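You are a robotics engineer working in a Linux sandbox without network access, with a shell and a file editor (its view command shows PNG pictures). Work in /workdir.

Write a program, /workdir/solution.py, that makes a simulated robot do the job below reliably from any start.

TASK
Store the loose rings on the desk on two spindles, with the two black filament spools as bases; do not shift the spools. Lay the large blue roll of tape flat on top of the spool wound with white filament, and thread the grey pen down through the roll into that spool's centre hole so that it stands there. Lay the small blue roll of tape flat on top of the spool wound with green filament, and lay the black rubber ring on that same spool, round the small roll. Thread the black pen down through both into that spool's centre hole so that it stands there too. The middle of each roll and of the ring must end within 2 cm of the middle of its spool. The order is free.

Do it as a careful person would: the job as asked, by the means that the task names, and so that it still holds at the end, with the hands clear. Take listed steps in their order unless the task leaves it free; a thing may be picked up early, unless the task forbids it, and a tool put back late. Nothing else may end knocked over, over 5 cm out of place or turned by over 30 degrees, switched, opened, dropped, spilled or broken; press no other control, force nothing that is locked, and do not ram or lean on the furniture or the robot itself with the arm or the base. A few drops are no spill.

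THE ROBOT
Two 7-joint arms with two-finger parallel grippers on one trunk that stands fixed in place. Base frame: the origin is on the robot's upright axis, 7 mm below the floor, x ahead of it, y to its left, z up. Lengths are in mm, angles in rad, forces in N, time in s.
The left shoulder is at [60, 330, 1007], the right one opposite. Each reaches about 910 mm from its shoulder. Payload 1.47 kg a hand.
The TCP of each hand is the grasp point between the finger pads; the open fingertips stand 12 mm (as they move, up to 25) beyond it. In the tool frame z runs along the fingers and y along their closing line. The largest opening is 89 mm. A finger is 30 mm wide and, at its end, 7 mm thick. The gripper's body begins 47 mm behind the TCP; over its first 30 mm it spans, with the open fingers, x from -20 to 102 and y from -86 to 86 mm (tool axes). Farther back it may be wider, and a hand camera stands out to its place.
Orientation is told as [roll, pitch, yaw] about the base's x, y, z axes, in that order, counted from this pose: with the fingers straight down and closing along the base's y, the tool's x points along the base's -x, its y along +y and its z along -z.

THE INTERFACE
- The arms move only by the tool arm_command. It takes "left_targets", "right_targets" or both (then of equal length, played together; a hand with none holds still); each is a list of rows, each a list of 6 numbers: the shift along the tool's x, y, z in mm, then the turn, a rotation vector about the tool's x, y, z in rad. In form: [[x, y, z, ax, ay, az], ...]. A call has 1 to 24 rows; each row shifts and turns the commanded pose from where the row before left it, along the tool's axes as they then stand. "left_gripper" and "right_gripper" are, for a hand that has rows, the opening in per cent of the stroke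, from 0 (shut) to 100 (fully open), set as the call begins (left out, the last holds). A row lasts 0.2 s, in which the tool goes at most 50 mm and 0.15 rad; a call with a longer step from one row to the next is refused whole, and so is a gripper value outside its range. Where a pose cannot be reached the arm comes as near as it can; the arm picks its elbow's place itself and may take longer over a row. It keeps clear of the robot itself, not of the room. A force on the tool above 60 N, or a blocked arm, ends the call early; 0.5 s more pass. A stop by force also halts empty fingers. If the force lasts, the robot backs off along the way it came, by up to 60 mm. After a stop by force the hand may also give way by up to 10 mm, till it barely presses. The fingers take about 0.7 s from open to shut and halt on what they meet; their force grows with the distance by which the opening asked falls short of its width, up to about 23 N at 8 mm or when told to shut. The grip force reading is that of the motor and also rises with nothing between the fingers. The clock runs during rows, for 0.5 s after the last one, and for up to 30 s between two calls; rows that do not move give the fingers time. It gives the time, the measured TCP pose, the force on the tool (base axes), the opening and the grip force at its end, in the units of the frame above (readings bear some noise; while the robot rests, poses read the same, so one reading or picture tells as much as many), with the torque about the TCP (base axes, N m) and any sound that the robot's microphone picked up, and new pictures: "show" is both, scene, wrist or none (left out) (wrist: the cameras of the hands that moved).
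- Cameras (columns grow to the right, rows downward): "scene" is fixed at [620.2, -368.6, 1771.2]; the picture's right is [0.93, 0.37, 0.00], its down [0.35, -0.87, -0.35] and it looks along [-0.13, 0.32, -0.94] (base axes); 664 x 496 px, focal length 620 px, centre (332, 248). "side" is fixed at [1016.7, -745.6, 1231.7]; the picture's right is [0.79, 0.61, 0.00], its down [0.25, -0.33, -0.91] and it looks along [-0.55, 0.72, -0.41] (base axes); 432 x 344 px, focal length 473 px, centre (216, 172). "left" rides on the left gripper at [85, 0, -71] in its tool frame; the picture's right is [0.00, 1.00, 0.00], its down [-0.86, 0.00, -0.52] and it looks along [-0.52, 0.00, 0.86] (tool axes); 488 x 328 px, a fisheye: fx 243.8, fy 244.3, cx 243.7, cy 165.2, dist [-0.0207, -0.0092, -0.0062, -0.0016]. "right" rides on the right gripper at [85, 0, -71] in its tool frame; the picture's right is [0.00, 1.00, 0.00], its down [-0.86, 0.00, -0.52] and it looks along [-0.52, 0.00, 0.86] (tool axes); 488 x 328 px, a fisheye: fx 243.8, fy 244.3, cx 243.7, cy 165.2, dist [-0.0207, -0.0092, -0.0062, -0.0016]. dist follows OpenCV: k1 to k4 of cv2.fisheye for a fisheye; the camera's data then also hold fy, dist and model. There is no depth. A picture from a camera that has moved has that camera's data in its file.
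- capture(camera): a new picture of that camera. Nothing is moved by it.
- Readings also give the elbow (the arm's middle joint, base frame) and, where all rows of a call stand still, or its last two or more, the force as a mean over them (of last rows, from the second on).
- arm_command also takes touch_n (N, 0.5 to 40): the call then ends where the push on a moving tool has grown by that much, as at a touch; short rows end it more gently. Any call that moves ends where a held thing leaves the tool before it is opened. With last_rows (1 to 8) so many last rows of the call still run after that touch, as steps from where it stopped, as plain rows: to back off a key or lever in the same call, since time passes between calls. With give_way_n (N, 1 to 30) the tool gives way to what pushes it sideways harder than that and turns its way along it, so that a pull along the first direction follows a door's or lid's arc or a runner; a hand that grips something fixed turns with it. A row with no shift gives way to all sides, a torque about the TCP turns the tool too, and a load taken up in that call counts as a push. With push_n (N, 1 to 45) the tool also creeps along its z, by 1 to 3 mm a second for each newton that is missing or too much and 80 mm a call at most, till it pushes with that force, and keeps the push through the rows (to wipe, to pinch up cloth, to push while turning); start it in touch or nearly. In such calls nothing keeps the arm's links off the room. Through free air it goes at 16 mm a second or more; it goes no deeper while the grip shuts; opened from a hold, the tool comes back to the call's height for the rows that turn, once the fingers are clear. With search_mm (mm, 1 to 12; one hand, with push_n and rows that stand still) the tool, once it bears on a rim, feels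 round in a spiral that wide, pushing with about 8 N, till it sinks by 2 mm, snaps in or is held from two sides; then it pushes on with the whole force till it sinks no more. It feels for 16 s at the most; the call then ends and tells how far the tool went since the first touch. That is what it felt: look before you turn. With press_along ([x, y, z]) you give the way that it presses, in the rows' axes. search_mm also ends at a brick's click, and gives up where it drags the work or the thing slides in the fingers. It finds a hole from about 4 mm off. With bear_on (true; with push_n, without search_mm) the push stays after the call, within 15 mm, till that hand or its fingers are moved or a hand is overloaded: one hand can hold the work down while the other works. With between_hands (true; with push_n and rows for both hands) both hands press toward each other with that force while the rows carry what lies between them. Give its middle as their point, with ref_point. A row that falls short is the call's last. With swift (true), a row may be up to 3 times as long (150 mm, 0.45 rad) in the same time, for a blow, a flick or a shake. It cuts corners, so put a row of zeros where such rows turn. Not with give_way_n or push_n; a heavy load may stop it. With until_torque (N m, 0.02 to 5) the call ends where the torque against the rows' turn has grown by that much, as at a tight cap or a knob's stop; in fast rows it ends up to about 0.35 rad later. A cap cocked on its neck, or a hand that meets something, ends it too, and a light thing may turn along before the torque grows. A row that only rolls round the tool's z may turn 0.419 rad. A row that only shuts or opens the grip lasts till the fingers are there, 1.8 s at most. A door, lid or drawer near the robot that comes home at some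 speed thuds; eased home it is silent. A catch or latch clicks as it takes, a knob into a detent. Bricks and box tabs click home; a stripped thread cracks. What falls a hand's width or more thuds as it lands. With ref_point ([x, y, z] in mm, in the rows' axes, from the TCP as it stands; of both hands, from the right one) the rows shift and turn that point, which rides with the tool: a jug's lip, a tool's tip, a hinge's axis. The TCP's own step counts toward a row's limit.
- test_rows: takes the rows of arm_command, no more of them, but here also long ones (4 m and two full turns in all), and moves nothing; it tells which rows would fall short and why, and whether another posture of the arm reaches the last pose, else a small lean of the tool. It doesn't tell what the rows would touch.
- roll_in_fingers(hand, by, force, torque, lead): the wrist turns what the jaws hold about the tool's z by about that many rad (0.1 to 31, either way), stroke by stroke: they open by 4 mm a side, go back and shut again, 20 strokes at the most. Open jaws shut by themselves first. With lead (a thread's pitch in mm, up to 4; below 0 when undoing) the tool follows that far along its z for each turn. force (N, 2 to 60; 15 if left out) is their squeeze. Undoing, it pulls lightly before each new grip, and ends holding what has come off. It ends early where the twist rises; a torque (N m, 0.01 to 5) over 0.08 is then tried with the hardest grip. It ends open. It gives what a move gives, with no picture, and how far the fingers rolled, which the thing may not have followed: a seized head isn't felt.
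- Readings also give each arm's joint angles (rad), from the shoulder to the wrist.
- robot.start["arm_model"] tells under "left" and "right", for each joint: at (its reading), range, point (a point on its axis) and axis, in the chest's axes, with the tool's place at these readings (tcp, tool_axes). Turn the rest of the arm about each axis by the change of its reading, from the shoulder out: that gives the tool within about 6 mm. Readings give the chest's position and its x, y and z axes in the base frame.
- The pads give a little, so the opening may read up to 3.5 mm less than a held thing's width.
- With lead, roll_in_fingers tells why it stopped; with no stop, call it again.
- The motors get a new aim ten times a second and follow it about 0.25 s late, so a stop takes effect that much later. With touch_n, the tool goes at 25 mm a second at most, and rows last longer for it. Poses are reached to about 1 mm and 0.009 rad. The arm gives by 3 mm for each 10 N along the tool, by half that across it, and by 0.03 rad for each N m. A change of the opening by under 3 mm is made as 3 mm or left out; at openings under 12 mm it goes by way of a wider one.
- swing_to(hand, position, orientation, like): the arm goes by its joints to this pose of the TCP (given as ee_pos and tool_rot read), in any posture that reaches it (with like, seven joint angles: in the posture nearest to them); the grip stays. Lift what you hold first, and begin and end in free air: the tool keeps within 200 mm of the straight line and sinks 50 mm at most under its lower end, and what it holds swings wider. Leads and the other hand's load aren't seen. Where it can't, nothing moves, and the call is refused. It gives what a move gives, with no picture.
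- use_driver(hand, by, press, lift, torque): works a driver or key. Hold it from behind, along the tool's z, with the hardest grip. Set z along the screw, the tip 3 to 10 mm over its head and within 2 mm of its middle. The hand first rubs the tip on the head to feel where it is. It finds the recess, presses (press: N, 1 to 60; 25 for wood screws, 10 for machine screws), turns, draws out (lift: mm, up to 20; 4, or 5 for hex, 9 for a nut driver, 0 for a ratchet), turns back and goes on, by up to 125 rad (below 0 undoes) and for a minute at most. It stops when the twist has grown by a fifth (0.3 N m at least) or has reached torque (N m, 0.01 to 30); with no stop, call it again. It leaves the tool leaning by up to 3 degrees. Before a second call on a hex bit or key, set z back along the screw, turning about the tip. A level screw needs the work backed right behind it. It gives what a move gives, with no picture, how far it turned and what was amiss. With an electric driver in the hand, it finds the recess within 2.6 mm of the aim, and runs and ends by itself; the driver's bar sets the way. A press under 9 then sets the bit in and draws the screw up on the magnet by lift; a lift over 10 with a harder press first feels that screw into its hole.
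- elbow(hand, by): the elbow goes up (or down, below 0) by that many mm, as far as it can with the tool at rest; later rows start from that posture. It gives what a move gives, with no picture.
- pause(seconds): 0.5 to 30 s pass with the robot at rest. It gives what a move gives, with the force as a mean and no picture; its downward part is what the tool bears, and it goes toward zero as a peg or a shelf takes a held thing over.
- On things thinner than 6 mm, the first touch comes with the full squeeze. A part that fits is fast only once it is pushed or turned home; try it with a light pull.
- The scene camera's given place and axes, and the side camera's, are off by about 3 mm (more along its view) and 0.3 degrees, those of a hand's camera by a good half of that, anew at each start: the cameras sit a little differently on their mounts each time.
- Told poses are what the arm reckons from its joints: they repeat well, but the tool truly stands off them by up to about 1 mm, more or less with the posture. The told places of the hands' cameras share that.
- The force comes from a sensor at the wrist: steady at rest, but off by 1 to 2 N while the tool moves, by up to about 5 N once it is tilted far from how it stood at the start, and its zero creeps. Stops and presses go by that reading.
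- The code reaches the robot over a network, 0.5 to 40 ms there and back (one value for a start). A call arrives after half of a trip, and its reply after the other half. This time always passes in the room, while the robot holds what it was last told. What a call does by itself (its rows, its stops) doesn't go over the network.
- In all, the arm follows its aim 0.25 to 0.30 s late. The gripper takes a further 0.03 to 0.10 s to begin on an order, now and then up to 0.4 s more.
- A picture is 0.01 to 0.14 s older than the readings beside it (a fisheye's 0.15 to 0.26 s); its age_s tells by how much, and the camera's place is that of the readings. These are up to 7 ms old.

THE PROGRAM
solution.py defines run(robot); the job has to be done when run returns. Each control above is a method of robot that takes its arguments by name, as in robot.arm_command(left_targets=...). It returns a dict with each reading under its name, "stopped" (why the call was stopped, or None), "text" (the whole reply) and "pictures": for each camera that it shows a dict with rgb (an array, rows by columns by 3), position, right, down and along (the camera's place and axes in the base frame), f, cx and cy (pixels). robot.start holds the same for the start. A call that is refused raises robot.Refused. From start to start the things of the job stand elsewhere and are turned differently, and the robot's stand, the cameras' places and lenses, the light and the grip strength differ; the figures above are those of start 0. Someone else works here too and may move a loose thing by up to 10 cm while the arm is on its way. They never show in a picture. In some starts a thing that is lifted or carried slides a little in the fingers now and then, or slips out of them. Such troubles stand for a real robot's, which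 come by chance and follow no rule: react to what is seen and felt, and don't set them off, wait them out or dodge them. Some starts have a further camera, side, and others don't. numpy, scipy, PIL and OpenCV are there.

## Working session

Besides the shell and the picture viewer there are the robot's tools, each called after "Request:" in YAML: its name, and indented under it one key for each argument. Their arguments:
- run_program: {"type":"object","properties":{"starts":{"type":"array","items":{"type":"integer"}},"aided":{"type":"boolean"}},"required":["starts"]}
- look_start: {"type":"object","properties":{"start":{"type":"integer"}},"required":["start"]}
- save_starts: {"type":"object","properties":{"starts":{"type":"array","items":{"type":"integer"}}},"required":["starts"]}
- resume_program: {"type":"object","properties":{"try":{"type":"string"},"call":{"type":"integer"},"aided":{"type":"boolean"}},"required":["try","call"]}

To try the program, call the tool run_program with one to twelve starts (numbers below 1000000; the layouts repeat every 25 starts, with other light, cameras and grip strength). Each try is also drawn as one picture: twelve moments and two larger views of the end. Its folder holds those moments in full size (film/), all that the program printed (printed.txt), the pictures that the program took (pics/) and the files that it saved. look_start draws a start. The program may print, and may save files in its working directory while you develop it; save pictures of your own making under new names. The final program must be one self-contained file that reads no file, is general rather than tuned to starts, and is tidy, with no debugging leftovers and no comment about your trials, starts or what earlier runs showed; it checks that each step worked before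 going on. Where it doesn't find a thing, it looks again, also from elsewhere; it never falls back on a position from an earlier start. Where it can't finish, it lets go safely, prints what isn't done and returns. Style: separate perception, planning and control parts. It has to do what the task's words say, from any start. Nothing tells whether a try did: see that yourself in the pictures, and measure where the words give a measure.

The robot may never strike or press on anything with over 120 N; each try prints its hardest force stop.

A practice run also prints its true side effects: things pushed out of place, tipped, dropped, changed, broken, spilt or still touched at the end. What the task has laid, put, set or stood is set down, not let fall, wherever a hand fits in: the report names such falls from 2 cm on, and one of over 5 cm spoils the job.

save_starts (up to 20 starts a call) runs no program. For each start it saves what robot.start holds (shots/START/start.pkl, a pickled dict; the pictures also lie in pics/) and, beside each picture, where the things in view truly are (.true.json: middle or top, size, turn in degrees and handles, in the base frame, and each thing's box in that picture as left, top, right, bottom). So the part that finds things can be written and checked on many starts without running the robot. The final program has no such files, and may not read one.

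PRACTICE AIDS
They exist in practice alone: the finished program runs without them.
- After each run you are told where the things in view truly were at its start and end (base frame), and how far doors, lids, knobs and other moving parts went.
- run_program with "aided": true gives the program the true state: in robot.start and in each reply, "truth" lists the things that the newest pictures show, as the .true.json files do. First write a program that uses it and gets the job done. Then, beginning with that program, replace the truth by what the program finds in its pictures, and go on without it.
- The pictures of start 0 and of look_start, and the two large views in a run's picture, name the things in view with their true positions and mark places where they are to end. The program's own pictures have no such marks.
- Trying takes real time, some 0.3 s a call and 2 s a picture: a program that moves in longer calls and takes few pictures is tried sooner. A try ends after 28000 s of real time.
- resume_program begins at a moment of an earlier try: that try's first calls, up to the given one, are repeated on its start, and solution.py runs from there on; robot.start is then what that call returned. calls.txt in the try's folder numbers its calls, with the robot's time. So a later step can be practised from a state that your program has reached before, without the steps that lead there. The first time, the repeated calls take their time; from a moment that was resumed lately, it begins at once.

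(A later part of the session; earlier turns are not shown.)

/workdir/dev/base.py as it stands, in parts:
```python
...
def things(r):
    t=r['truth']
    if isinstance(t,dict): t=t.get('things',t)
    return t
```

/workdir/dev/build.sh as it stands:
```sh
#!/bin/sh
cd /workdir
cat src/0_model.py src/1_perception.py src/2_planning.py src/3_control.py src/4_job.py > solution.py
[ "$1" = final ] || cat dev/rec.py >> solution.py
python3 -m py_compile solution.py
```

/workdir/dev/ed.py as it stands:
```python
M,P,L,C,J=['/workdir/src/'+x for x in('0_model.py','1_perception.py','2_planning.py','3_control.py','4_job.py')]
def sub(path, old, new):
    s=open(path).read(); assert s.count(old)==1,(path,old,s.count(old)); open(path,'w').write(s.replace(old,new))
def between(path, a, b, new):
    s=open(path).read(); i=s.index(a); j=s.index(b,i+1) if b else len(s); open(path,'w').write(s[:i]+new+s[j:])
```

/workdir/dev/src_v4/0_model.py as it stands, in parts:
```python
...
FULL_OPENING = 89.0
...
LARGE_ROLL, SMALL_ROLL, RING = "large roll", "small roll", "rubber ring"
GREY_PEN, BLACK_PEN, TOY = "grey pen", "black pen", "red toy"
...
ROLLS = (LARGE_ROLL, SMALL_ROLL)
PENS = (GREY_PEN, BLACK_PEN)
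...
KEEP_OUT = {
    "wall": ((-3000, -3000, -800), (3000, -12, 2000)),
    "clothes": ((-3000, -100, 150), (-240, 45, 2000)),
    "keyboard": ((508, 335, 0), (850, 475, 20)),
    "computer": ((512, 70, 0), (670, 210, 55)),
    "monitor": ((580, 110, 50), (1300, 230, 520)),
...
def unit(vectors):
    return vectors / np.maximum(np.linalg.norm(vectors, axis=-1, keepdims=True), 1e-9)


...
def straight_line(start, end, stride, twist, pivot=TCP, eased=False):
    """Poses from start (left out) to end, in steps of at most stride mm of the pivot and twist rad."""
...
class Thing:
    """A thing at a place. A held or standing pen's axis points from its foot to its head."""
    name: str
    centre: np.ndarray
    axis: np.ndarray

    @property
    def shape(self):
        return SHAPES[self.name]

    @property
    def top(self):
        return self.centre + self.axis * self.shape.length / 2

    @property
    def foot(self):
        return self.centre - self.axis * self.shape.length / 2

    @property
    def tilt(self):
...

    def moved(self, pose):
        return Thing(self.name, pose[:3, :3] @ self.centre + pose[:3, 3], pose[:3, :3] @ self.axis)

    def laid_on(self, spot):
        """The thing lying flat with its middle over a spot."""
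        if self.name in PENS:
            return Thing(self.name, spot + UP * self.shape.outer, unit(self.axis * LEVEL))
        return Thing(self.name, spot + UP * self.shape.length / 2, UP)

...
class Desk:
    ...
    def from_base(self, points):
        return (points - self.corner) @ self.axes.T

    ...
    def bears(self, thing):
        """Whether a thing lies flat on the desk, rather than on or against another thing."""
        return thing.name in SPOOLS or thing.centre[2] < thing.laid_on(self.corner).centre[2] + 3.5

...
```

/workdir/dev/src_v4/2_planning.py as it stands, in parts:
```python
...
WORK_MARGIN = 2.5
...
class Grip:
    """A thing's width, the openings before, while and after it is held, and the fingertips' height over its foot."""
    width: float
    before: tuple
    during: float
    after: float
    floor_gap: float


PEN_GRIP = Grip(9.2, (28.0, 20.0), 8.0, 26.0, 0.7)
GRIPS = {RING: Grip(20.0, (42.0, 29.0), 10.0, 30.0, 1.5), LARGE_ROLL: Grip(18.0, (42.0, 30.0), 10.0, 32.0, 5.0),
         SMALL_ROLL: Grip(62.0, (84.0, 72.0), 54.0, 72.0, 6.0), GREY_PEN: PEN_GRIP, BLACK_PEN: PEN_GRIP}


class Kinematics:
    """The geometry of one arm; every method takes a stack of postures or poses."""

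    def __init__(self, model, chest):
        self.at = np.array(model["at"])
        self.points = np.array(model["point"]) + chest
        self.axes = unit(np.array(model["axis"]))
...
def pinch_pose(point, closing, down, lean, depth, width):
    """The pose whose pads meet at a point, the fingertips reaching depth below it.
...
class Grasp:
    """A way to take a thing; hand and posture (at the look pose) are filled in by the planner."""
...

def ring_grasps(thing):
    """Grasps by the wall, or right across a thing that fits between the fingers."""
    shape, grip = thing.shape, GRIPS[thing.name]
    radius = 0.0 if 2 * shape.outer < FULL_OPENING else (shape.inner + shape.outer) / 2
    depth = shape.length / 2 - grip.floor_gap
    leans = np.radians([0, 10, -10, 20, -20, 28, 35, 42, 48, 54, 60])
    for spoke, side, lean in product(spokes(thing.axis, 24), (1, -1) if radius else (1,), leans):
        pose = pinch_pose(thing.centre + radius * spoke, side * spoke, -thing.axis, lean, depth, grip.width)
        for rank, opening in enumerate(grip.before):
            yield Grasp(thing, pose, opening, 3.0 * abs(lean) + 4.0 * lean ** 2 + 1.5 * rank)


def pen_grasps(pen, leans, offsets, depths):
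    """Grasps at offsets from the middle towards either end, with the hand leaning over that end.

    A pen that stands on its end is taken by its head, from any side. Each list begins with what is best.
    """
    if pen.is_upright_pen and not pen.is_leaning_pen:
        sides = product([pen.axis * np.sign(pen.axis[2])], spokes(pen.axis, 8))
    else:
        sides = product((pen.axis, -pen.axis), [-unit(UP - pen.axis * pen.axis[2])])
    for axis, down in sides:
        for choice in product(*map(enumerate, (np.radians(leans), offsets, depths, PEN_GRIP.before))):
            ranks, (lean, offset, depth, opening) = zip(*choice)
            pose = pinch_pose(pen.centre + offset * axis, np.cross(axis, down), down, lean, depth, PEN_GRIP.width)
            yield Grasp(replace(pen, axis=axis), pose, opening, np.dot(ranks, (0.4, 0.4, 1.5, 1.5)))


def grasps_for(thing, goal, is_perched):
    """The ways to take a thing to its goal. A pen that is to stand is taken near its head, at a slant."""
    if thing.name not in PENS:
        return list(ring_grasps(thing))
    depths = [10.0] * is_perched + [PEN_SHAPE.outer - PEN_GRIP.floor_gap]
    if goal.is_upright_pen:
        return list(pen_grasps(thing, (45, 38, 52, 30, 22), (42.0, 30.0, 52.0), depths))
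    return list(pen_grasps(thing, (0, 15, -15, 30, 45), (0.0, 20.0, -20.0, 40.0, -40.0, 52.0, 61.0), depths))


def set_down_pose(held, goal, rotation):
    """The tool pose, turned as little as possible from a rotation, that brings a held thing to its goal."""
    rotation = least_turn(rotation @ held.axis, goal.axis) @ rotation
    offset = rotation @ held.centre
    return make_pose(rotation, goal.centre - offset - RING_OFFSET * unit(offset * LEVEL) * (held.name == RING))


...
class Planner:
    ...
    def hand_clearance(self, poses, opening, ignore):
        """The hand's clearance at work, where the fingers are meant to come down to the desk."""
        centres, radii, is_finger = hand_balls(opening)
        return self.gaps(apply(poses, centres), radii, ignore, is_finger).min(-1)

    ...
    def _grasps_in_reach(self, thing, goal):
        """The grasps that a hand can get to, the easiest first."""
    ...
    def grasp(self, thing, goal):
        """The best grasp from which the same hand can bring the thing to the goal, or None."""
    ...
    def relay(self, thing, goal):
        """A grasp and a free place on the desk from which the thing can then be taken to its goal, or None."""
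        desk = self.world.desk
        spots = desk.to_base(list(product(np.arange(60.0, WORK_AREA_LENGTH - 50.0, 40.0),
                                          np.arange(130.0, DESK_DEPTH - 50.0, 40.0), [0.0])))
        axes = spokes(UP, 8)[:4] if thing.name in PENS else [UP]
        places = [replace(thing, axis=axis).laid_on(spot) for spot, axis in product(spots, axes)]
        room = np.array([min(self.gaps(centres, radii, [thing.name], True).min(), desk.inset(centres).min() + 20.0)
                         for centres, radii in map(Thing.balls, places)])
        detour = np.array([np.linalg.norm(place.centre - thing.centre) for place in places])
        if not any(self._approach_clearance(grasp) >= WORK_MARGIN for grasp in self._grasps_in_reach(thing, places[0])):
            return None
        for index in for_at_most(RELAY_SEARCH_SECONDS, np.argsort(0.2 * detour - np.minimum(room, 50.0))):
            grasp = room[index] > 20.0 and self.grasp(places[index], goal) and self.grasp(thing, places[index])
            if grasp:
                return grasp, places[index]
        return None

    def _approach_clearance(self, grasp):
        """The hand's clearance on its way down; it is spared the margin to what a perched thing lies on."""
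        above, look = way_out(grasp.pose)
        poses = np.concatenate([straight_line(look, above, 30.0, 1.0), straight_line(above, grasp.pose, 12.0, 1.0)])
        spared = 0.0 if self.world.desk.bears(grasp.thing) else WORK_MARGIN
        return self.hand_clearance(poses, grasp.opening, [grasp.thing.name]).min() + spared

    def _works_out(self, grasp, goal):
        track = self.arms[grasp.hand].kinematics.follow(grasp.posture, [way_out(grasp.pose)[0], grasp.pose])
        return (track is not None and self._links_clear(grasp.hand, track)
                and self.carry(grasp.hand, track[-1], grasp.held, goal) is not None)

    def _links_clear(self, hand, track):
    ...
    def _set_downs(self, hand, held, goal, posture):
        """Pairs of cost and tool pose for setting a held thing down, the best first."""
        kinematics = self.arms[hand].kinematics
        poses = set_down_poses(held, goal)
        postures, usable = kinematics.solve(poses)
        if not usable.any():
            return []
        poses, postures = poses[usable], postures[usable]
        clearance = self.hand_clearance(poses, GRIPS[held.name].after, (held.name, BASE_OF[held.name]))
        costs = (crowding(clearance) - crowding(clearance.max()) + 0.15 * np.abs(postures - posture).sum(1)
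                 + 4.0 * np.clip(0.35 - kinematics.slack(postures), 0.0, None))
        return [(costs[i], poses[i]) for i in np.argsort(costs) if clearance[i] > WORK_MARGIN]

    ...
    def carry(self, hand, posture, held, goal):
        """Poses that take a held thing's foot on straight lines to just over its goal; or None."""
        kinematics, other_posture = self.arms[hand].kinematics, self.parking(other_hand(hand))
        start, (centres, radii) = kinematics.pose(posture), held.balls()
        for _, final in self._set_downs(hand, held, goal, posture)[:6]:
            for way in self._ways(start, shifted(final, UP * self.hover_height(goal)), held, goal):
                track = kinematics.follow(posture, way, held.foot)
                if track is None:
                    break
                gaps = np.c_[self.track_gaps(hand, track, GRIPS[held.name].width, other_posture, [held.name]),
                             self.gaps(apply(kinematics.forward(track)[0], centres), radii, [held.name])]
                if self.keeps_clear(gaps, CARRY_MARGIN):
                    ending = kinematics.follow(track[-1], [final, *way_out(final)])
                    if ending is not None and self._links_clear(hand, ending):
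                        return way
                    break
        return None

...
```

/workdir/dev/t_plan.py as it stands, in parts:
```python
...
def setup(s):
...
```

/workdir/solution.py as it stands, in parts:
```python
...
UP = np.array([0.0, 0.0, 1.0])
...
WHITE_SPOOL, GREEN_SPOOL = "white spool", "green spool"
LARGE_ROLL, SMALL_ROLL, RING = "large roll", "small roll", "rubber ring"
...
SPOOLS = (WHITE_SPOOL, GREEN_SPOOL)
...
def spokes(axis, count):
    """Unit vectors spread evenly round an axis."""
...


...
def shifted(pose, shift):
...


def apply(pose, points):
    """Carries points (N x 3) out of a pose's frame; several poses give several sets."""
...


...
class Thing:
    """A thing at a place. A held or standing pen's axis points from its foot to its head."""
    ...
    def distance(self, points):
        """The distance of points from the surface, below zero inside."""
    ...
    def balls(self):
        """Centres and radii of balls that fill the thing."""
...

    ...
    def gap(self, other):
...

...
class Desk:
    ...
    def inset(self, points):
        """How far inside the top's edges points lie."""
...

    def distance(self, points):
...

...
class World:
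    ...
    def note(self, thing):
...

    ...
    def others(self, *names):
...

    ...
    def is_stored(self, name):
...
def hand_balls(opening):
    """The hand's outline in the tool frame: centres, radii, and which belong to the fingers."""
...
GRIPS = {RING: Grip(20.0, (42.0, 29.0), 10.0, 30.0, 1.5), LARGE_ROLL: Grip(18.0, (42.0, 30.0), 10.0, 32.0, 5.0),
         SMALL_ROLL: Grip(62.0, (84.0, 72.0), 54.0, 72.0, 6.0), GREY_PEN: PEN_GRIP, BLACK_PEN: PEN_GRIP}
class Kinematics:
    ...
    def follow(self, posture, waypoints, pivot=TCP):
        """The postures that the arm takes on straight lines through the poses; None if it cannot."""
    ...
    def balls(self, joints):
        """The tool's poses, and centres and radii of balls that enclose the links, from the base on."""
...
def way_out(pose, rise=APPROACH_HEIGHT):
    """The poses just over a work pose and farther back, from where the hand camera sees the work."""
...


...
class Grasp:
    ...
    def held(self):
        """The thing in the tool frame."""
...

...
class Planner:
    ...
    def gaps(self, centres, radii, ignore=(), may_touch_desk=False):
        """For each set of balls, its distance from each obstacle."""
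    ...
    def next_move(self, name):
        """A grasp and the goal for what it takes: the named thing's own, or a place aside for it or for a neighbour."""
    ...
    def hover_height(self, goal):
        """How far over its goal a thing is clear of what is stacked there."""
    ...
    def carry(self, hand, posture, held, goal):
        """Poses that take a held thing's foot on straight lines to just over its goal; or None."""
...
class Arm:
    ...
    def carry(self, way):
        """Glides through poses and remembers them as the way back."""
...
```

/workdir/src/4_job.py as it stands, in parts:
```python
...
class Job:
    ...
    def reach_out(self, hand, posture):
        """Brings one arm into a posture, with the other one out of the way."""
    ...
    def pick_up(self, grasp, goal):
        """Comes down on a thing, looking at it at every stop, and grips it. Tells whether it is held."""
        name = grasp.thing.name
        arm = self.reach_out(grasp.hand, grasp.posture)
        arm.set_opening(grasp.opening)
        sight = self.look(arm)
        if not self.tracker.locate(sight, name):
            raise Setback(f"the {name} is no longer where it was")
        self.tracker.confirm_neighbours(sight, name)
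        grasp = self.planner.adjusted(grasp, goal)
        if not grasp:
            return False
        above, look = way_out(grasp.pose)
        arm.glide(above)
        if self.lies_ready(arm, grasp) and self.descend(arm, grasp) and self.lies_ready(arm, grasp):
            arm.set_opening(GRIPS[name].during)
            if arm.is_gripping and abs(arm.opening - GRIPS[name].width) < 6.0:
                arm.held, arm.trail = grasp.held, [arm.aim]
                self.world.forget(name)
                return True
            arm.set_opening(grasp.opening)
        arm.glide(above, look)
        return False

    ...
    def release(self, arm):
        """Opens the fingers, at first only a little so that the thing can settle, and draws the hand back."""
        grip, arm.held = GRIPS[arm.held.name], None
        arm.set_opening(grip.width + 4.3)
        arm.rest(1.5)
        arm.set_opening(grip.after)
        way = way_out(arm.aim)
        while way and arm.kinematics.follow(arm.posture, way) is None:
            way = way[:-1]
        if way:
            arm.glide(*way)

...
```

```bash
cd /workdir && awk '/^def refit/,/^def shade/' src/1_perception.py | head -70; echo ----; cat dev/common.py; echo ----; cat dev/fake.py; echo ---; cat dev/t_stress.py; echo ---; cat dev/tr.py; ls shots | tr '\n' ' '
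```

```text
def refit(sights, things, leeway, hiding, rise=1.5):
    """Fits things that rest where they are thought to, give or take the leeway.

    One sight alone does not tell how far away an upright pen is, so it only shifts that sideways.
    """
    thing = things[0]
    ahead, leftward, _ = thing.centre - sights[0].view.eye
    frame = make_pose(turn(UP, np.arctan2(leftward, ahead)), thing.centre)
    depth = 0.0 if thing.is_upright_pen and len(sights) == 1 else leeway
    twist = 0.008 * leeway if thing.name in PENS else 0.0
    sighting = fit(sights, things, (depth, leeway, rise), (0.0, 0.0, twist), frame, hiding)
    settling = make_pose(np.eye(3), UP * (thing.centre - sighting.thing.centre))
    return replace(sighting, thing=sighting.thing.moved(settling), motion=settling @ sighting.motion)


def fit_perched(guess, sight, sights, known):
    """Fits a thing that one of the sights shows where the guess lies, but that may lie higher and at a slant."""
    thing = refit([sight], [guess], 3.0, ()).thing
    thing = replace(thing, centre=thing.centre + 35.0 * unit(sight.view.eye - thing.centre))
    for slide, rise, lean, hiding in ((0.3, 28.0, 0.35, ()), (1.5, 9.0, 0.15, ()), (1.5, 3.0, 0.04, known)):
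        ray = unit(sight.view.eye - thing.centre)
        if thing.name in PENS:
            side = unit(np.cross(ray, thing.axis))
            axes = (thing.axis, side, np.cross(thing.axis, side))
            shift, twist = (3.0 if hiding else 25.0, slide, rise), (0.0, lean, slide / 70)
        else:
            axes = (*across(ray), ray)
            shift, twist = (rise / 3, rise / 3, rise), (lean, lean, 0.0)
        sighting = fit(sights, [thing], shift, twist, make_pose(np.transpose(axes), thing.centre), hiding)
        thing = sighting.thing
    return sighting


class Sight:
    """Finds and measures things in one view, telling their colours by the desk's."""

    def __init__(self, view, desk):
        self.view, self.desk = view, desk
        spots = desk.to_base(list(product(np.arange(20, 1100, 12), np.arange(20, DESK_DEPTH - 20, 12), [0])))
        wood = view.tones_at(spots)[view.shows(spots)]
        if len(wood) < 10:
            raise Setback("the desk is not in view")
        light, warmth, green = np.moveaxis(view.tones - np.median(wood[wood[:, 1] >= np.median(wood[:, 1])], 0), -1, 0)
        self.blue = ramp(-warmth, 0.6, 0.85)
        self.red = ramp(np.maximum(warmth, warmth / 2 - green), 0.2, 0.4)
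        darkness = np.maximum(ndimage.grey_closing(light, 13), 0.0) - light
        self.drab = np.maximum(ramp(-warmth, 0.15, 0.33), ramp(darkness, 0.5, 0.9)) * ramp(warmth, -1.15, -0.9)
        self.unlike_wood = -warmth - 0.35 * light

    def _colour_map(self, name):
        return self.blue if name in ROLLS else self.red if name == TOY else self.drab

    def evidence(self, things, hiding, motions, coarse):
        """For each motion of the things, the support for the edges that show and the match of their faces' colours."""
        view, hiding = self.view, [*things, *hiding]
        points, directions = map(np.concatenate, zip(*(outline(thing, view.eye) for thing in things)))
        support = view.edge_support(apply(motions, points), view.normals(points, directions), coarse)
        colours = []
        for thing in things:
            spots = face(thing, view.eye)
            matches = sample(self._colour_map(thing.name), view.project(apply(motions, spots)))
            colours.append(matches[:, view.shows(spots, hiding)])
        return support[:, view.shows(points, hiding)], np.hstack(colours)

    def guesses(self, name):
        return self._pen_guesses(name) if name in PENS else self._round_guesses(name)

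    def search(self, name, known):
        """Sightings of what may be a thing that lies on the desk, clear of the known ones."""
        sightings = [refit([self], [guess], 7.0 if name in SPOOLS else 4.0, known)
----
import sys,time; sys.path.insert(0,'/workdir/dev')
from data import *
exec(open('/workdir/src/0_model.py').read()+open('/workdir/src/1_perception.py').read())
D=pickle.load(open('/workdir/dev/desk.pkl','rb'))
def tdesk(s):
    O,u,v,z=D[s%25]; return Desk(np.r_[O,z],np.array([[*u,0],[*v,0],[0,0,1.]]))
def tool(r):
    h=r['cam']; return make_pose(Rotation.from_euler('xyz',r['rd'][h+'_tool_rot']).as_matrix()@FINGERS_DOWN,r['rd'][h+'_ee_pos'])
CAMS={}
def mkview(r):
    return CAMS.setdefault((r['dir'],r['cam']),HandCamera()).view(r['pic'],tool(r),r['rd'][r['cam']+'_width']) if r['cam'] in HANDS else View(r['pic'])
def tthings(r):
    out={}
    for n,t in r['truth'].items():
        a=np.radians(t['yaw']); ax=UP
        if n in PENS and np.diff(t['foot_top_z'])[0]<100: ax=np.array([np.cos(a),np.sin(a),0])
        out[n]=Thing(n,np.array(t['centre'],float),ax)
    return out
def draw(r,view,things,hid=(),k=1):
    im=gamma(r['pic']['rgb']).copy(); im[view.usable<.5]=im[view.usable<.5]//2+np.uint8([60,0,0]); im=cv2.resize(im,None,fx=k,fy=k,interpolation=cv2.INTER_CUBIC)
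    for t in things:
        p=outline(t,view.eye)[0]
        for u in view.project(p[view.shows(p,[*things,*hid])]): cv2.circle(im,tuple(((u+.5)*k-.5).round().astype(int).tolist()),k//2,(0,255,0),-1)
    return im
def crop(r,v,things,hid=(),half=80,k=2):
    im=np.pad(draw(r,v,things,hid,k),((400,400),(400,400),(0,0))); x,y=np.clip(v.project(things[0].centre),0,r['pic']['rgb'].shape[1::-1]).astype(int)*k+400
    return im[y-half*k:y+half*k,x-half*k:x+half*k]
----
# kinematic stand-in for the robot, to check planning offline
import sys,pickle,json,os,numpy as np
sys.path.insert(0,'/workdir'); sys.path.insert(0,'/workdir/dev')
import solution as S
from scipy.spatial.transform import Rotation
class Fake:
    class Refused(Exception): pass
    def __init__(s,n):
        s.start=pickle.load(open(f'/workdir/shots/{n}/start.pkl','rb'))
        s.start['truth']=json.load(open(f'/workdir/shots/{n}/pics/000_scene.true.json'))['things']
        s.st=dict(s.start); s.k={h:S.Kinematics(s.start['arm_model'][h],np.array(s.start['chest position'])) for h in S.HANDS}
    def put(s,h,q):
        T=s.k[h].pose(np.array(q)); s.st.update({h+'_joint angles':list(q),h+'_ee_pos':T[:3,3],h+'_tool_rot':Rotation.from_matrix(T[:3,:3]@S.FINGERS_DOWN).as_euler('xyz')}); return dict(s.st)
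    def swing_to(s,hand,like,**k): return s.put(hand,like)
    def capture(s,camera): return s.st
    def arm_command(s,**k):
        h='left' if 'left_targets' in k else 'right'; q=np.array(s.st[h+'_joint angles']); T=s.k[h].pose(q); W=[]
        if h+'_gripper' in k: s.st[h+'_width']=k[h+'_gripper']*.89 or 60
        for r in k[h+'_targets']: T=T@S.make_pose(Rotation.from_rotvec(r[3:]).as_matrix(),r[:3]); W.append(T)
        return s.put(h,s.k[h].follow(q,W)[-1])
for n in map(int,sys.argv[1:]):
    os.makedirs(f'/tmp/f/start{n}',exist_ok=True); os.chdir(f'/tmp/f/start{n}'); print('==',n); S._run(Fake(n))
---
# planning with one thing displaced by up to 10 cm
import sys,signal; sys.path[:0]=['/workdir','/workdir/dev']
from t_plan import *
class TO(Exception): pass
def h(*a): raise TO()
signal.signal(signal.SIGALRM,h)
def case(c):
    s=c%25; w,arms,P=setup(s); rng=np.random.default_rng(c); m=list(BASE_OF)[(c//25)%5]
    for _ in range(200):
        a=rng.uniform(0,7); t=w.things[m]; t=Thing(m,t.centre+rng.uniform(40,100)*np.array([np.cos(a),np.sin(a),0]),turn(UP,rng.uniform(-.6,.6))@t.axis)
        b=t.balls()
        if min(t.gap(o) for o in w.others(m))>4 and w.desk.inset(b[0]).min()>8 and P.gaps(*b,[m],True).min()>4 and min(np.linalg.norm(t.centre-x.kinematics.shoulder) for x in arms.values())<935: w.note(t); break
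    return w,arms,P,m
if __name__=='__main__':
  for c in eval(sys.argv[1]):
    w,arms,P,m=case(c); o=[]; t0=time.time(); info=f'{c} L{c%25} {m} {w.things[m].centre[:2].round()} desk{w.desk.from_base(w.things[m].centre)[:2].round()}'
    for n in BASE_OF:
        signal.alarm(60)
        try:
            for k in range(4):
                g,goal=P.next_move(n)
                try:
                    oh=other_hand(g.hand); P.route(oh,P.parking(oh),30.); arms[oh].posture=P.parking(oh); P.route(g.hand,g.posture,30.)
                except Setback: o.append('noway:'+n)
                kin=arms[g.hand].kinematics; q=kin.follow(g.posture,[way_out(g.pose)[0],g.pose])[-1]
                way=P.carry(g.hand,q,g.held,goal); fin=shifted(way[-1],-UP*P.hover_height(goal))
                q=kin.follow(q,way,g.held.foot)[-1]; arms[g.hand].posture=kin.follow(q,[fin,*way_out(fin)])[-1]
                w.note(goal)
                if w.is_stored(n): break
                o.append('relay:'+goal.name)
            else: o.append('LOOP:'+n)
        except Setback: o.append('NONE:'+n+' d%.0f'%min(np.linalg.norm(w.things[n].centre-x.kinematics.shoulder) for x in arms.values()))
        except TO: o.append('TIMEOUT:'+n)
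        signal.alarm(0)
    print(info,'%.0fs'%(time.time()-t0),*o,flush=True)
---
# compact trace with errors against the truth: tr.py dir [from [to]]
import sys,re,pickle; sys.path.insert(0,'/workdir/dev')
from data import *
def truths(L):
    tr={}; out=[]
    for n,tag,k,r in L: tr=name_truth(r.get('truth',[]),tr); out.append(tr)
    return out
if __name__=='__main__':
    d=sys.argv[1]; a,b=(list(map(int,sys.argv[2:]))+[9999])[:2] if len(sys.argv)>2 else (0,9999)
    T=truths(pickle.load(open(d+'/log.pkl','rb')))
    for l in open(d+'/trace.txt'):
        i=int(l.split()[0])
        if not a<=i<=b: continue
        l=re.sub(r' [01]\.\ds$','',l.rstrip())
        m=re.search(r'-> <([a-z ]+)(\[.*?\])(ax\[.*?\])? (.*)>',l)
        if m and ' refit ' in l:
            c=np.array(eval(m[2])); cand=[np.array(t['centre']) for n,t in T[i].items() if KIND[n]==KIND[m[1]]]
            e=min((c-x for x in cand),key=np.linalg.norm) if cand else c
            print(i,'   ',m[1],*e.round().astype(int),(m[3] or '').replace(' ',''),m[4])
        elif not(re.search(r' (_accept|confirm\w*|locate|held|let_go|identify_spools) ',l) and 'False' not in l and 'SETBACK' not in l): print(re.sub(r'\.\d(?=[,\]])','',l).replace(', ',','))
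0 1 10 11 12 13 14 15 16 17 18 19 2 20 21 22 23 24 3 4 5 6 7 8 9 
```

```bash
cd /workdir && sed -n 1,30p dev/t_plan.py; cat dev/drop.py | tail -12; nproc
cat > dev/t_edge.py <<'E'
# planning with the small roll standing on its edge, or leaning, near the green spool
import sys; sys.path[:0]=['/workdir','/workdir/dev']
from t_plan import *
import solution as S
def case(c):
    w,arms,P=setup(c%25); rng=np.random.default_rng(c); sp=w.things[GREEN_SPOOL]; lean=c>=1000
    for _ in range(500):
        d=spokes(UP,72)[rng.integers(72)]
        if lean:
            a=rng.uniform(.75,1.3); ax=d*np.sin(a)+UP*np.cos(a); z=31*np.sin(a)+9.5*np.cos(a); want=0
        else: ax=spokes(UP,72)[rng.integers(72)]; z=31; want=rng.choice([0,0,8,25,70])
        rim=np.concatenate([31*spokes(ax,90)+h*ax for h in (-9.5,0,9.5)]+[r*spokes(ax,90)+h*ax for h in (-9.5,9.5) for r in (17,24)])
        for r in np.arange(60,220,.5):
            c0=sp.foot+d*r+UP*z
            if sp.distance(c0+rim).min()>want: break
        t=Thing(SMALL_ROLL,c0,ax)
        if min(t.gap(o) for o in w.others(SMALL_ROLL,GREEN_SPOOL))>4 and w.desk.inset(t.balls()[0]).min()>8 and P.gaps(*t.balls(),[SMALL_ROLL,GREEN_SPOOL],True).min()>4: w.note(t); return w,arms,P,want,abs(ax@d)
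def spool_gap(w,g,width):
    o=[]
    for op in np.linspace(g.opening,width,4):
        c,r,f=hand_balls(float(op)); o.append(min((w.things[n].distance(apply(g.pose,c))-r).min() for n in SPOOLS))
    return min(o)
for c in eval(sys.argv[1]):
    w,arms,P,want,rad=case(c); o=[]; t0=time.time()
    try:
        for k in range(4):
            g,goal=P.next_move(SMALL_ROLL)
            face=abs(g.held.axis[1])>.7 and g.thing.name==SMALL_ROLL
            o.append('%s%s[%.1f]'%(g.thing.name.replace(' ','_'),'-faces'*int(face),spool_gap(w,g,19 if face else GRIPS[g.thing.name].width)))
            kin=arms[g.hand].kinematics; q=kin.follow(g.posture,[way_out(g.pose)[0],g.pose])[-1]
            way=P.carry(g.hand,q,g.held,goal); fin=shifted(way[-1],-UP*P.hover_height(goal))
            q=kin.follow(q,way,g.held.foot)[-1]; arms[g.hand].posture=kin.follow(q,[fin,*way_out(fin)])[-1]
            w.note(goal)
            if w.is_stored(SMALL_ROLL): break
        else: o.append('LOOP')
    except Setback: o.append('NONE')
    print(c,'gap',want,'radial %.1f'%rad,'%.0fs'%(time.time()-t0),*o,flush=True)
E
N=$(nproc); for i in 0 1 2 3; do (OMP_NUM_THREADS=1 timeout 500 python dev/t_edge.py "[*range($i,40,4),*range(1000+$i,1012,4)]" > /tmp/e$i.txt 2>&1 &) ; done; sleep 5; while pgrep -f t_edge.py >/dev/null; do sleep 3; done; cat /tmp/e?.txt | sort -n | tee /tmp/edge_before.txt
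```

```text
# planning alone, from the true layouts
import sys,time,json,pickle; sys.path[:0]=['/workdir','/workdir/dev']
from solution import *
from data import name_truth
D=pickle.load(open('/workdir/dev/desk.pkl','rb'))
class R: pass
def setup(s):
    r=R(); r.start=pickle.load(open(f'/workdir/shots/{s}/start.pkl','rb'))
    T=name_truth(json.load(open(f'/workdir/shots/{s}/pics/000_scene.true.json'))['things'],{})
    O,u,v,z=D[s]; w=World(Desk(np.r_[O,z],np.array([[*u,0],[*v,0],[0,0,1.]])))
    for n,t in T.items():
        a=np.radians(t['yaw']); w.note(Thing(n,np.r_[t['centre'][:2],z+(4.6 if n in PENS else SHAPES[n].length/2)],np.array([np.cos(a),np.sin(a),0]) if n in PENS else UP))
    w.note(Thing(TOY,w.desk.to_base([267,98,27]),UP)); arms={h:Arm(r,h) for h in HANDS}; P=Planner(w,arms,np.array(r.start['pictures']['scene']['position']))
    for h in HANDS: arms[h].posture=P.parking(h)
    return w,arms,P
if __name__=='__main__':
  for s in map(int,sys.argv[1:]):
    w,arms,P=setup(s); o=[]
    o.append(np.round(list(P.parking_headings.values()),1))
    for n in BASE_OF:
        if n not in w.things: continue
        t=time.time(); goal=w.goal(n); g=P.grasp(w.things[n],goal); x=''
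        if not g:
            rl=P.relay(w.things[n],goal); x='RELAY'
            if not rl: o.append('NONE'); continue
            g=P.grasp(rl[1],goal)
        k=arms[g.hand].kinematics; q=k.follow(g.posture,[way_out(g.pose)[0],g.pose])[-1]
        o.append(f'{x}{g.hand[0]} c{g.cost:.1f} l{np.degrees(np.arcsin(g.pose[2,0])):.0f} o{g.opening:.0f} w{len(P.carry(g.hand,q,g.held,goal))} {time.time()-t:.0f}s'); w.note(goal); arms[g.hand].posture=g.posture
    print(s,*o,sep=' | ',flush=True)
    if goal.is_upright_pen:
        f=arm.held.moved(arm.aim).foot; Rm=turn(np.cross(d,UP),.09); arm.glide(make_pose(Rm,f-Rm@f)@arm.aim)
    h=arm.held; self.lose(h.moved(arm.pose)); arm.held=None; arm.set_opening(min(89,arm.opening+(70 if goal.is_upright_pen else 14))); arm.glide(*way_out(arm.aim)); raise Slip(f'DROP {name} on {on}')
_store=Job.store
def _faulty(self,name):
    if not hasattr(self,'rng'): self.rng=np.random.default_rng(int(self.robot.start['pictures']['scene']['rgb'][:3].sum()))
    rng=self.rng
    if self.tries[name]==1 and rng.random()<(.9 if name in PENS else .55):
        loose=[t.name for t in self.world.others(name,TOY,*SPOOLS) if not self.world.is_stored(t.name)]
        _drop(self,name,loose[rng.integers(len(loose))] if loose and name not in PENS and rng.random()<.35 else BASE_OF[name],rng)
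    _store(self,name)
Job.store=_faulty
2
0 gap 0 radial 1.0 1s small_roll[7.1]
1 gap 0 radial 0.9 2s NONE
2 gap 0 radial 0.9 2s NONE
3 gap 0 radial 0.2 3s NONE
4 gap 70 radial 0.3 2s small_roll[-0.2]
5 gap 0 radial 0.7 4s small_roll[2.2]
6 gap 0 radial 0.8 3s NONE
7 gap 25 radial 0.4 2s small_roll[0.6]
8 gap 0 radial 0.8 1s NONE
9 gap 70 radial 0.3 2s small_roll[3.1]
10 gap 0 radial 0.4 3s NONE
11 gap 25 radial 1.0 2s small_roll[35.8]
12 gap 70 radial 0.6 1s small_roll[6.4]
13 gap 70 radial 1.0 2s small_roll[0.8]
14 gap 25 radial 0.4 46s NONE
15 gap 25 radial 0.0 2s small_roll[3.4]
16 gap 70 radial 1.0 1s NONE
17 gap 0 radial 0.8 2s small_roll[5.0]
18 gap 0 radial 1.0 0s small_roll[-3.7]
19 gap 0 radial 0.5 1s NONE
20 gap 0 radial 0.8 2s NONE
21 gap 0 radial 1.0 1s NONE
22 gap 25 radial 0.8 0s NONE
23 gap 8 radial 0.6 1s NONE
24 gap 8 radial 0.7 1s NONE
25 gap 0 radial 0.2 2s NONE
26 gap 8 radial 0.7 0s NONE
27 gap 0 radial 0.3 2s NONE
28 gap 0 radial 0.3 3s NONE
29 gap 8 radial 0.2 2s NONE
30 gap 0 radial 1.0 0s NONE
31 gap 8 radial 0.6 2s NONE
32 gap 70 radial 0.2 2s small_roll[31.3]
33 gap 0 radial 0.9 1s NONE
34 gap 0 radial 0.9 1s small_roll[6.3]
35 gap 70 radial 0.1 1s small_roll[50.0]
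36 gap 8 radial 0.3 1s small_roll[3.6]
37 gap 0 radial 0.8 2s NONE
38 gap 0 radial 0.1 0s NONE
39 gap 0 radial 1.0 1s NONE
1000 gap 0 radial 0.9 1s small_roll[13.8]
1001 gap 0 radial 0.7 1s small_roll[6.7]
1002 gap 0 radial 0.8 0s small_roll[11.7]
1003 gap 0 radial 0.8 2s small_roll[14.1]
1004 gap 0 radial 0.7 1s small_roll[10.8]
1005 gap 0 radial 1.0 1s small_roll[10.5]
1006 gap 0 radial 0.9 0s NONE
1007 gap 0 radial 0.9 1s small_roll[10.9]
1008 gap 0 radial 0.9 1s small_roll[11.8]
1009 gap 0 radial 0.8 1s small_roll[1.4]
1010 gap 0 radial 0.9 0s small_roll[9.8]
1011 gap 0 radial 0.9 1s small_roll[10.5]
```

```bash
cd /workdir && (OMP_NUM_THREADS=1 python dev/t_plan.py $(seq 0 2 24) > /tmp/p0.txt & OMP_NUM_THREADS=1 python dev/t_plan.py $(seq 1 2 23) > /tmp/p1.txt; wait); cat /tmp/p0.txt /tmp/p1.txt | sort -n | sed -E 's/ [0-9]+s//g' > /tmp/plan_before.txt
python - <<'E'
import sys; sys.path.insert(0,'/workdir/dev')
from ed import *
sub(M,'''    def moved(self, pose):
        return Thing(self.name, pose''','''    @property
    def is_roll_on_edge(self):
        return self.name in ROLLS and self.tilt > 0.75

    def moved(self, pose):
        return Thing(self.name, pose''')
sub(L,'''         SMALL_ROLL: Grip(62.0, (84.0, 72.0), 54.0, 72.0, 6.0), GREY_PEN: PEN_GRIP, BLACK_PEN: PEN_GRIP}
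''','''         SMALL_ROLL: Grip(62.0, (84.0, 72.0), 54.0, 72.0, 6.0), GREY_PEN: PEN_GRIP, BLACK_PEN: PEN_GRIP}
FACE_GRIPS = {LARGE_ROLL: Grip(25.0, (48.0, 37.0), 17.0, 39.0, 86.0),
              SMALL_ROLL: Grip(19.0, (42.0, 31.0), 10.0, 33.0, 48.0)}


def grip_on(held):
    """The grip on a thing that is given in the tool frame; a roll may be held by its two faces."""
    return (FACE_GRIPS if held.name in ROLLS and abs(held.axis[1]) > 0.7 else GRIPS)[held.name]
''')
between(L,'def ring_grasps(thing):','def pen_grasps(','''def ring_grasps(thing):
    """Grasps by the wall, or right across a thing that fits between the fingers, if possible on a level line."""
    shape, grip = thing.shape, GRIPS[thing.name]
    radius = 0.0 if 2 * shape.outer < FULL_OPENING else (shape.inner + shape.outer) / 2
    depth = shape.length / 2 - grip.floor_gap
    leans = np.radians([0, 10, -10, 20, -20, 28, 35, 42, 48, 54, 60])
    for spoke, side, lean in product(spokes(thing.axis, 24), (1, -1) if radius else (1,), leans):
        pose = pinch_pose(thing.centre + radius * spoke, side * spoke, -thing.axis, lean, depth, grip.width)
        cost = 3.0 * abs(lean) + 4.0 * lean ** 2 + (0.0 if radius else 4.0 * abs(spoke[2]))
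        for rank, opening in enumerate(grip.before):
            yield Grasp(thing, pose, opening, cost + 1.5 * rank)


def face_grasps(roll):
    """Grasps by the two faces, at the top of a roll that is on its edge."""
    grip, upward = FACE_GRIPS[roll.name], unit(UP - roll.axis * roll.axis[2])
    depth = roll.shape.outer - grip.floor_gap / 2
    point = roll.centre + upward * (roll.shape.outer - depth)
    for side, lean in product((1, -1), np.radians([0, 15, -15, 30, -30])):
        pose = pinch_pose(point, side * roll.axis, -upward, lean, depth, grip.width)
        for rank, opening in enumerate(grip.before):
            yield Grasp(roll, pose, opening, 3.0 * abs(lean) + 1.5 * rank)


''')
sub(L,'''    if thing.name not in PENS:
        return list(ring_grasps(thing))
''','''    if goal.is_roll_on_edge:
        return list(face_grasps(thing))
    if thing.name not in PENS:
        sides = (1, -1) if thing.tilt > 1.4 else (1,)
        return [grasp for side in sides for grasp in ring_grasps(replace(thing, axis=side * thing.axis))]
''')
sub(L,'''def set_down_pose(held, goal, rotation):''','''def resting_places(thing, spots):
    """The ways to put a thing by at these spots: flat, unless it is a roll that is on its edge."""
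    headings = spokes(UP, 8)[:4]
    if thing.is_roll_on_edge:
        return [Thing(thing.name, spot + UP * thing.shape.outer, axis) for spot, axis in product(spots, headings)]
    axes = headings if thing.name in PENS else [UP]
    return [replace(thing, axis=axis).laid_on(spot) for spot, axis in product(spots, axes)]


def set_down_pose(held, goal, rotation):''')
sub(L,'''        axes = spokes(UP, 8)[:4] if thing.name in PENS else [UP]
        places = [replace(thing, axis=axis).laid_on(spot) for spot, axis in product(spots, axes)]
''','''        places = resting_places(thing, spots)
''')
between(L,'    def _approach_clearance(self, grasp):','    def _works_out(','''    def _approach_clearance(self, grasp):
        """The hand's clearance on its way down and once it has shut.

        It is spared the margin to what a perched thing lies on, but needs it twice by a roll that can roll.
        """
        thing, (above, look) = grasp.thing, way_out(grasp.pose)
        poses = np.concatenate([straight_line(look, above, 30.0, 1.0), straight_line(above, grasp.pose, 12.0, 1.0)])
        spared = -WORK_MARGIN if thing.is_roll_on_edge else 0.0 if self.world.desk.bears(thing) else WORK_MARGIN
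        return spared + min(self.hand_clearance(poses, grasp.opening, [thing.name]).min(),
                            self.hand_clearance(grasp.pose, grip_on(grasp.held).width, [thing.name]))

''')
sub(L,'GRIPS[held.name].after','grip_on(held).after')
sub(L,'GRIPS[held.name].width','grip_on(held).width')
sub(J,'''        name = grasp.thing.name
        arm = self.reach_out(''','''        name, grip = grasp.thing.name, grip_on(grasp.held)
        arm = self.reach_out(''')
sub(J,'GRIPS[name].during','grip.during')
sub(J,'GRIPS[name].width','grip.width')
sub(J,'GRIPS[arm.held.name], None','grip_on(arm.held), None')
E
dev/build.sh final
(OMP_NUM_THREADS=1 python dev/t_plan.py $(seq 0 2 24) > /tmp/p0.txt & OMP_NUM_THREADS=1 python dev/t_plan.py $(seq 1 2 23) > /tmp/p1.txt; wait); cat /tmp/p0.txt /tmp/p1.txt | sort -n | sed -E 's/ [0-9]+s//g' > /tmp/plan_after.txt; wc -l /tmp/plan_*.txt; diff /tmp/plan_before.txt /tmp/plan_after.txt && echo "plans identical"
```

```text
  25 /tmp/plan_after.txt
  25 /tmp/plan_before.txt
  50 total
17c17
< 16 | [-0.3 -0.3] | r c0.5 l0 o84 w2 | r c7.2 l48 o42 w2 | l c0.4 l0 o42 w2 | r c1.3 l45 o28 w2 | l c1.1 l45 o28 w4
---
> 16 | [-0.3 -0.3] | r c0.5 l0 o84 w2 | r c7.3 l48 o42 w2 | l c0.4 l0 o42 w2 | r c1.3 l45 o28 w2 | l c1.1 l45 o28 w4
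22c22
< 21 | [-0.1 -0.2] | r c0.4 l0 o84 w2 | r c4.1 l28 o42 w2 | l c0.4 l0 o42 w3 | r c1.6 l45 o28 w4 | l c1.0 l45 o28 w4
---
> 21 | [-0.1 -0.2] | r c0.4 l0 o84 w2 | r c4.2 l28 o42 w2 | l c0.4 l0 o42 w3 | r c1.6 l45 o28 w4 | l c1.0 l45 o28 w4
```

```bash
cd /workdir && rm -f /tmp/e?.txt; (for i in 0 1; do OMP_NUM_THREADS=1 timeout 550 python dev/t_edge.py "[*range($i,40,2),*range(1000+$i,1012,2)]" > /tmp/e$i.txt 2>&1 & done; wait); cat /tmp/e?.txt | sort -n | sed 's/small_roll/r/g'
```

```text
0 gap 0 radial 1.0 1s r[7.2]
1 gap 0 radial 0.9 2s r-faces[8.0] r[46.1]
2 gap 0 radial 0.9 4s r-faces[8.0] r[20.7]
3 gap 0 radial 0.2 3s r-faces[18.0] r[24.8]
4 gap 70 radial 0.3 17s r-faces[32.9] r[78.0]
5 gap 0 radial 0.7 3s r-faces[15.0] r[6.0]
6 gap 0 radial 0.8 3s r-faces[13.9] r[52.5]
7 gap 25 radial 0.4 1s r[16.4]
8 gap 0 radial 0.8 5s r-faces[13.9] r[12.7]
9 gap 70 radial 0.3 1s r[5.4]
10 gap 0 radial 0.4 3s r-faces[21.5] r[55.2]
11 gap 25 radial 1.0 1s r[35.8]
12 gap 70 radial 0.6 1s r[11.9]
13 gap 70 radial 1.0 6s r-faces[13.2] r[9.8]
14 gap 25 radial 0.4 1s r[16.4]
15 gap 25 radial 0.0 1s r[8.4]
16 gap 70 radial 1.0 1s NONE
17 gap 0 radial 0.8 1s r[5.0]
18 gap 0 radial 1.0 1s r[13.0]
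19 gap 0 radial 0.5 3s r-faces[13.0] r[62.1]
20 gap 0 radial 0.8 4s r-faces[13.9] r[37.2]
21 gap 0 radial 1.0 1s r[10.8]
22 gap 25 radial 0.8 4s r-faces[19.4] r[7.5]
23 gap 8 radial 0.6 1s r[5.5]
24 gap 8 radial 0.7 1s r[9.7]
25 gap 0 radial 0.2 3s r-faces[18.0] r[48.9]
26 gap 8 radial 0.7 1s r[5.5]
27 gap 0 radial 0.3 3s r-faces[15.0] r[65.4]
28 gap 0 radial 0.3 4s r-faces[15.0] r[17.8]
29 gap 8 radial 0.2 18s r-faces[28.0] r[46.3]
30 gap 0 radial 1.0 5s r-faces[8.0] r[6.0]
31 gap 8 radial 0.6 7s r-faces[14.2] r[59.0]
32 gap 70 radial 0.2 1s r[31.3]
33 gap 0 radial 0.9 1s r[6.3]
34 gap 0 radial 0.9 1s r[6.3]
35 gap 70 radial 0.1 1s r[41.6]
36 gap 8 radial 0.3 3s r-faces[21.8] r[72.7]
37 gap 0 radial 0.8 1s r[5.0]
38 gap 0 radial 0.1 9s r-faces[18.0] r[7.9]
39 gap 0 radial 1.0 1s r[9.0]
1000 gap 0 radial 0.9 0s r[13.8]
1001 gap 0 radial 0.7 1s r[6.7]
1002 gap 0 radial 0.8 0s r[22.0]
1003 gap 0 radial 0.8 0s r[19.5]
1004 gap 0 radial 0.7 1s r[10.8]
1005 gap 0 radial 1.0 1s r[14.3]
1006 gap 0 radial 0.9 0s NONE
1007 gap 0 radial 0.9 1s r[10.9]
1008 gap 0 radial 0.9 0s NONE
1009 gap 0 radial 0.8 1s NONE
1010 gap 0 radial 0.9 0s r[9.8]
1011 gap 0 radial 0.9 0s r[10.5]
```

```bash
cd /workdir && python - <<'E'
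import sys; sys.path.insert(0,'/workdir/dev')
from ed import *
sub(L,'''    grip, upward = FACE_GRIPS[roll.name], unit(UP - roll.axis * roll.axis[2])
    depth = roll.shape.outer - grip.floor_gap / 2
    point = roll.centre + upward * (roll.shape.outer - depth)
''','''    grip, upward = FACE_GRIPS[roll.name], unit(UP - roll.axis * roll.axis[2])
    depth = (roll.shape.outer - roll.shape.inner) / 2
    point = roll.centre + upward * (roll.shape.outer - depth)
''')
sub(L,'''FACE_GRIPS = {LARGE_ROLL: Grip(25.0, (48.0, 37.0), 17.0, 39.0, 86.0),
              SMALL_ROLL: Grip(19.0, (42.0, 31.0), 10.0, 33.0, 48.0)}''','''FACE_GRIPS = {LARGE_ROLL: Grip(25.0, (48.0, 37.0), 17.0, 39.0), SMALL_ROLL: Grip(19.0, (42.0, 31.0), 10.0, 33.0)}''')
sub(L,"    floor_gap: float\n","    floor_gap: float = 0.0\n")
E
dev/build.sh final
cat > /tmp/why.py <<'E'
import sys; sys.argv=['x','[]']; exec(open('/workdir/dev/t_edge.py').read())
for c in (16,1006,1008,1009):
    w,arms,P,_,_=case(c); t=w.things[SMALL_ROLL]
    print(c,t.centre.round(),t.axis.round(2),'tilt %.2f'%t.tilt,'reach %.0f'%min(np.linalg.norm(t.centre-x.kinematics.shoulder) for x in arms.values()),{o.name:round(t.gap(o)) for o in w.others(SMALL_ROLL) if t.gap(o)<60}, w.desk.from_base(t.centre).round())
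    for goal in (w.goal(SMALL_ROLL),resting_places(t,[t.centre])[0]):
        G=P._grasps_in_reach(t,goal); cl=np.array([P._approach_clearance(g) for g in G])
        print('  ',len(G),np.sort(cl)[::-1][:8].round(1))
        if len(G):
            g=G[cl.argmax()]; names=['desk']+[o.name for o in w.others(SMALL_ROLL)]+list(KEEP_OUT)
            for op in (g.opening,grip_on(g.held).width):
                ce,ra,f=hand_balls(op); x=P.gaps(apply(g.pose,ce),ra,[SMALL_ROLL],f); print('      ',op,names[x.argmin()],x.min().round(1),g.pose[:3,1].round(2),g.pose[:3,2].round(2))
E
python /tmp/why.py
```

```text
16 [ 808. -184.  776.] [ 0.94  0.34 -0.  ] tilt 1.57 reach 797 {} [454. 273.  31.]
   246 [ -1.3  -1.3  -5.9  -5.9  -5.9  -5.9 -12.4 -12.4]
       84.0 green spool 1.2 [-0.33  0.91  0.26] [ 0.39  0.38 -0.84]
       62.0 green spool 1.2 [-0.33  0.91  0.26] [ 0.39  0.38 -0.84]
   0 []
1006 [ 742. -120.  765.] [0.88 0.08 0.47] tilt 1.08 reach 754 {'green spool': 2} [456. 333.  32.]
   0 []
   20 [-5.9 -5.9 -6.  -6.  -6.  -6.  -6.  -6. ]
       31.0 green spool -3.4 [-0.88 -0.08 -0.47] [ 0.47  0.04 -0.88]
       19.0 green spool -1.0 [-0.88 -0.08 -0.47] [ 0.47  0.04 -0.88]
1008 [ 633. -397.  780.] [ 0.53 -0.76  0.36] tilt 1.20 reach 620 {'green spool': 2} [479. 431.  32.]
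   82 [ 2.2  2.2  0.6 -0.1 -0.1 -0.8 -0.9 -0.9]
       84.0 keyboard 11.0 [-0.82 -0.57  0.  ] [-0.09  0.12 -0.99]
       62.0 keyboard 4.7 [-0.82 -0.57  0.  ] [-0.09  0.12 -0.99]
   6 [-2.2 -2.2 -2.2 -3.3 -3.4 -3.5]
       31.0 green spool 0.3 [ 0.53 -0.76  0.36] [ 0.21 -0.3  -0.93]
       19.0 green spool 2.1 [ 0.53 -0.76  0.36] [ 0.21 -0.3  -0.93]
1009 [ 699. -106.  772.] [0.14 0.79 0.6 ] tilt 0.93 reach 717 {'rubber ring': 31, 'white spool': 22, 'green spool': 0} [345. 274.  31.]
   260 [ 3.4  2.7  2.7  2.2  0.1 -0.1 -0.3 -0.6]
       72.0 rubber ring 5.9 [-0.77 -0.29  0.57] [-0.03 -0.87 -0.49]
       62.0 rubber ring 7.7 [-0.77 -0.29  0.57] [-0.03 -0.87 -0.49]
   10 [-11.4 -11.4 -11.4 -11.5 -11.5 -14.  -14.  -14.1]
       31.0 green spool -8.9 [-0.14 -0.79 -0.6 ] [-0.15  0.61 -0.77]
       19.0 green spool -4.2 [-0.14 -0.79 -0.6 ] [-0.15  0.61 -0.77]
```

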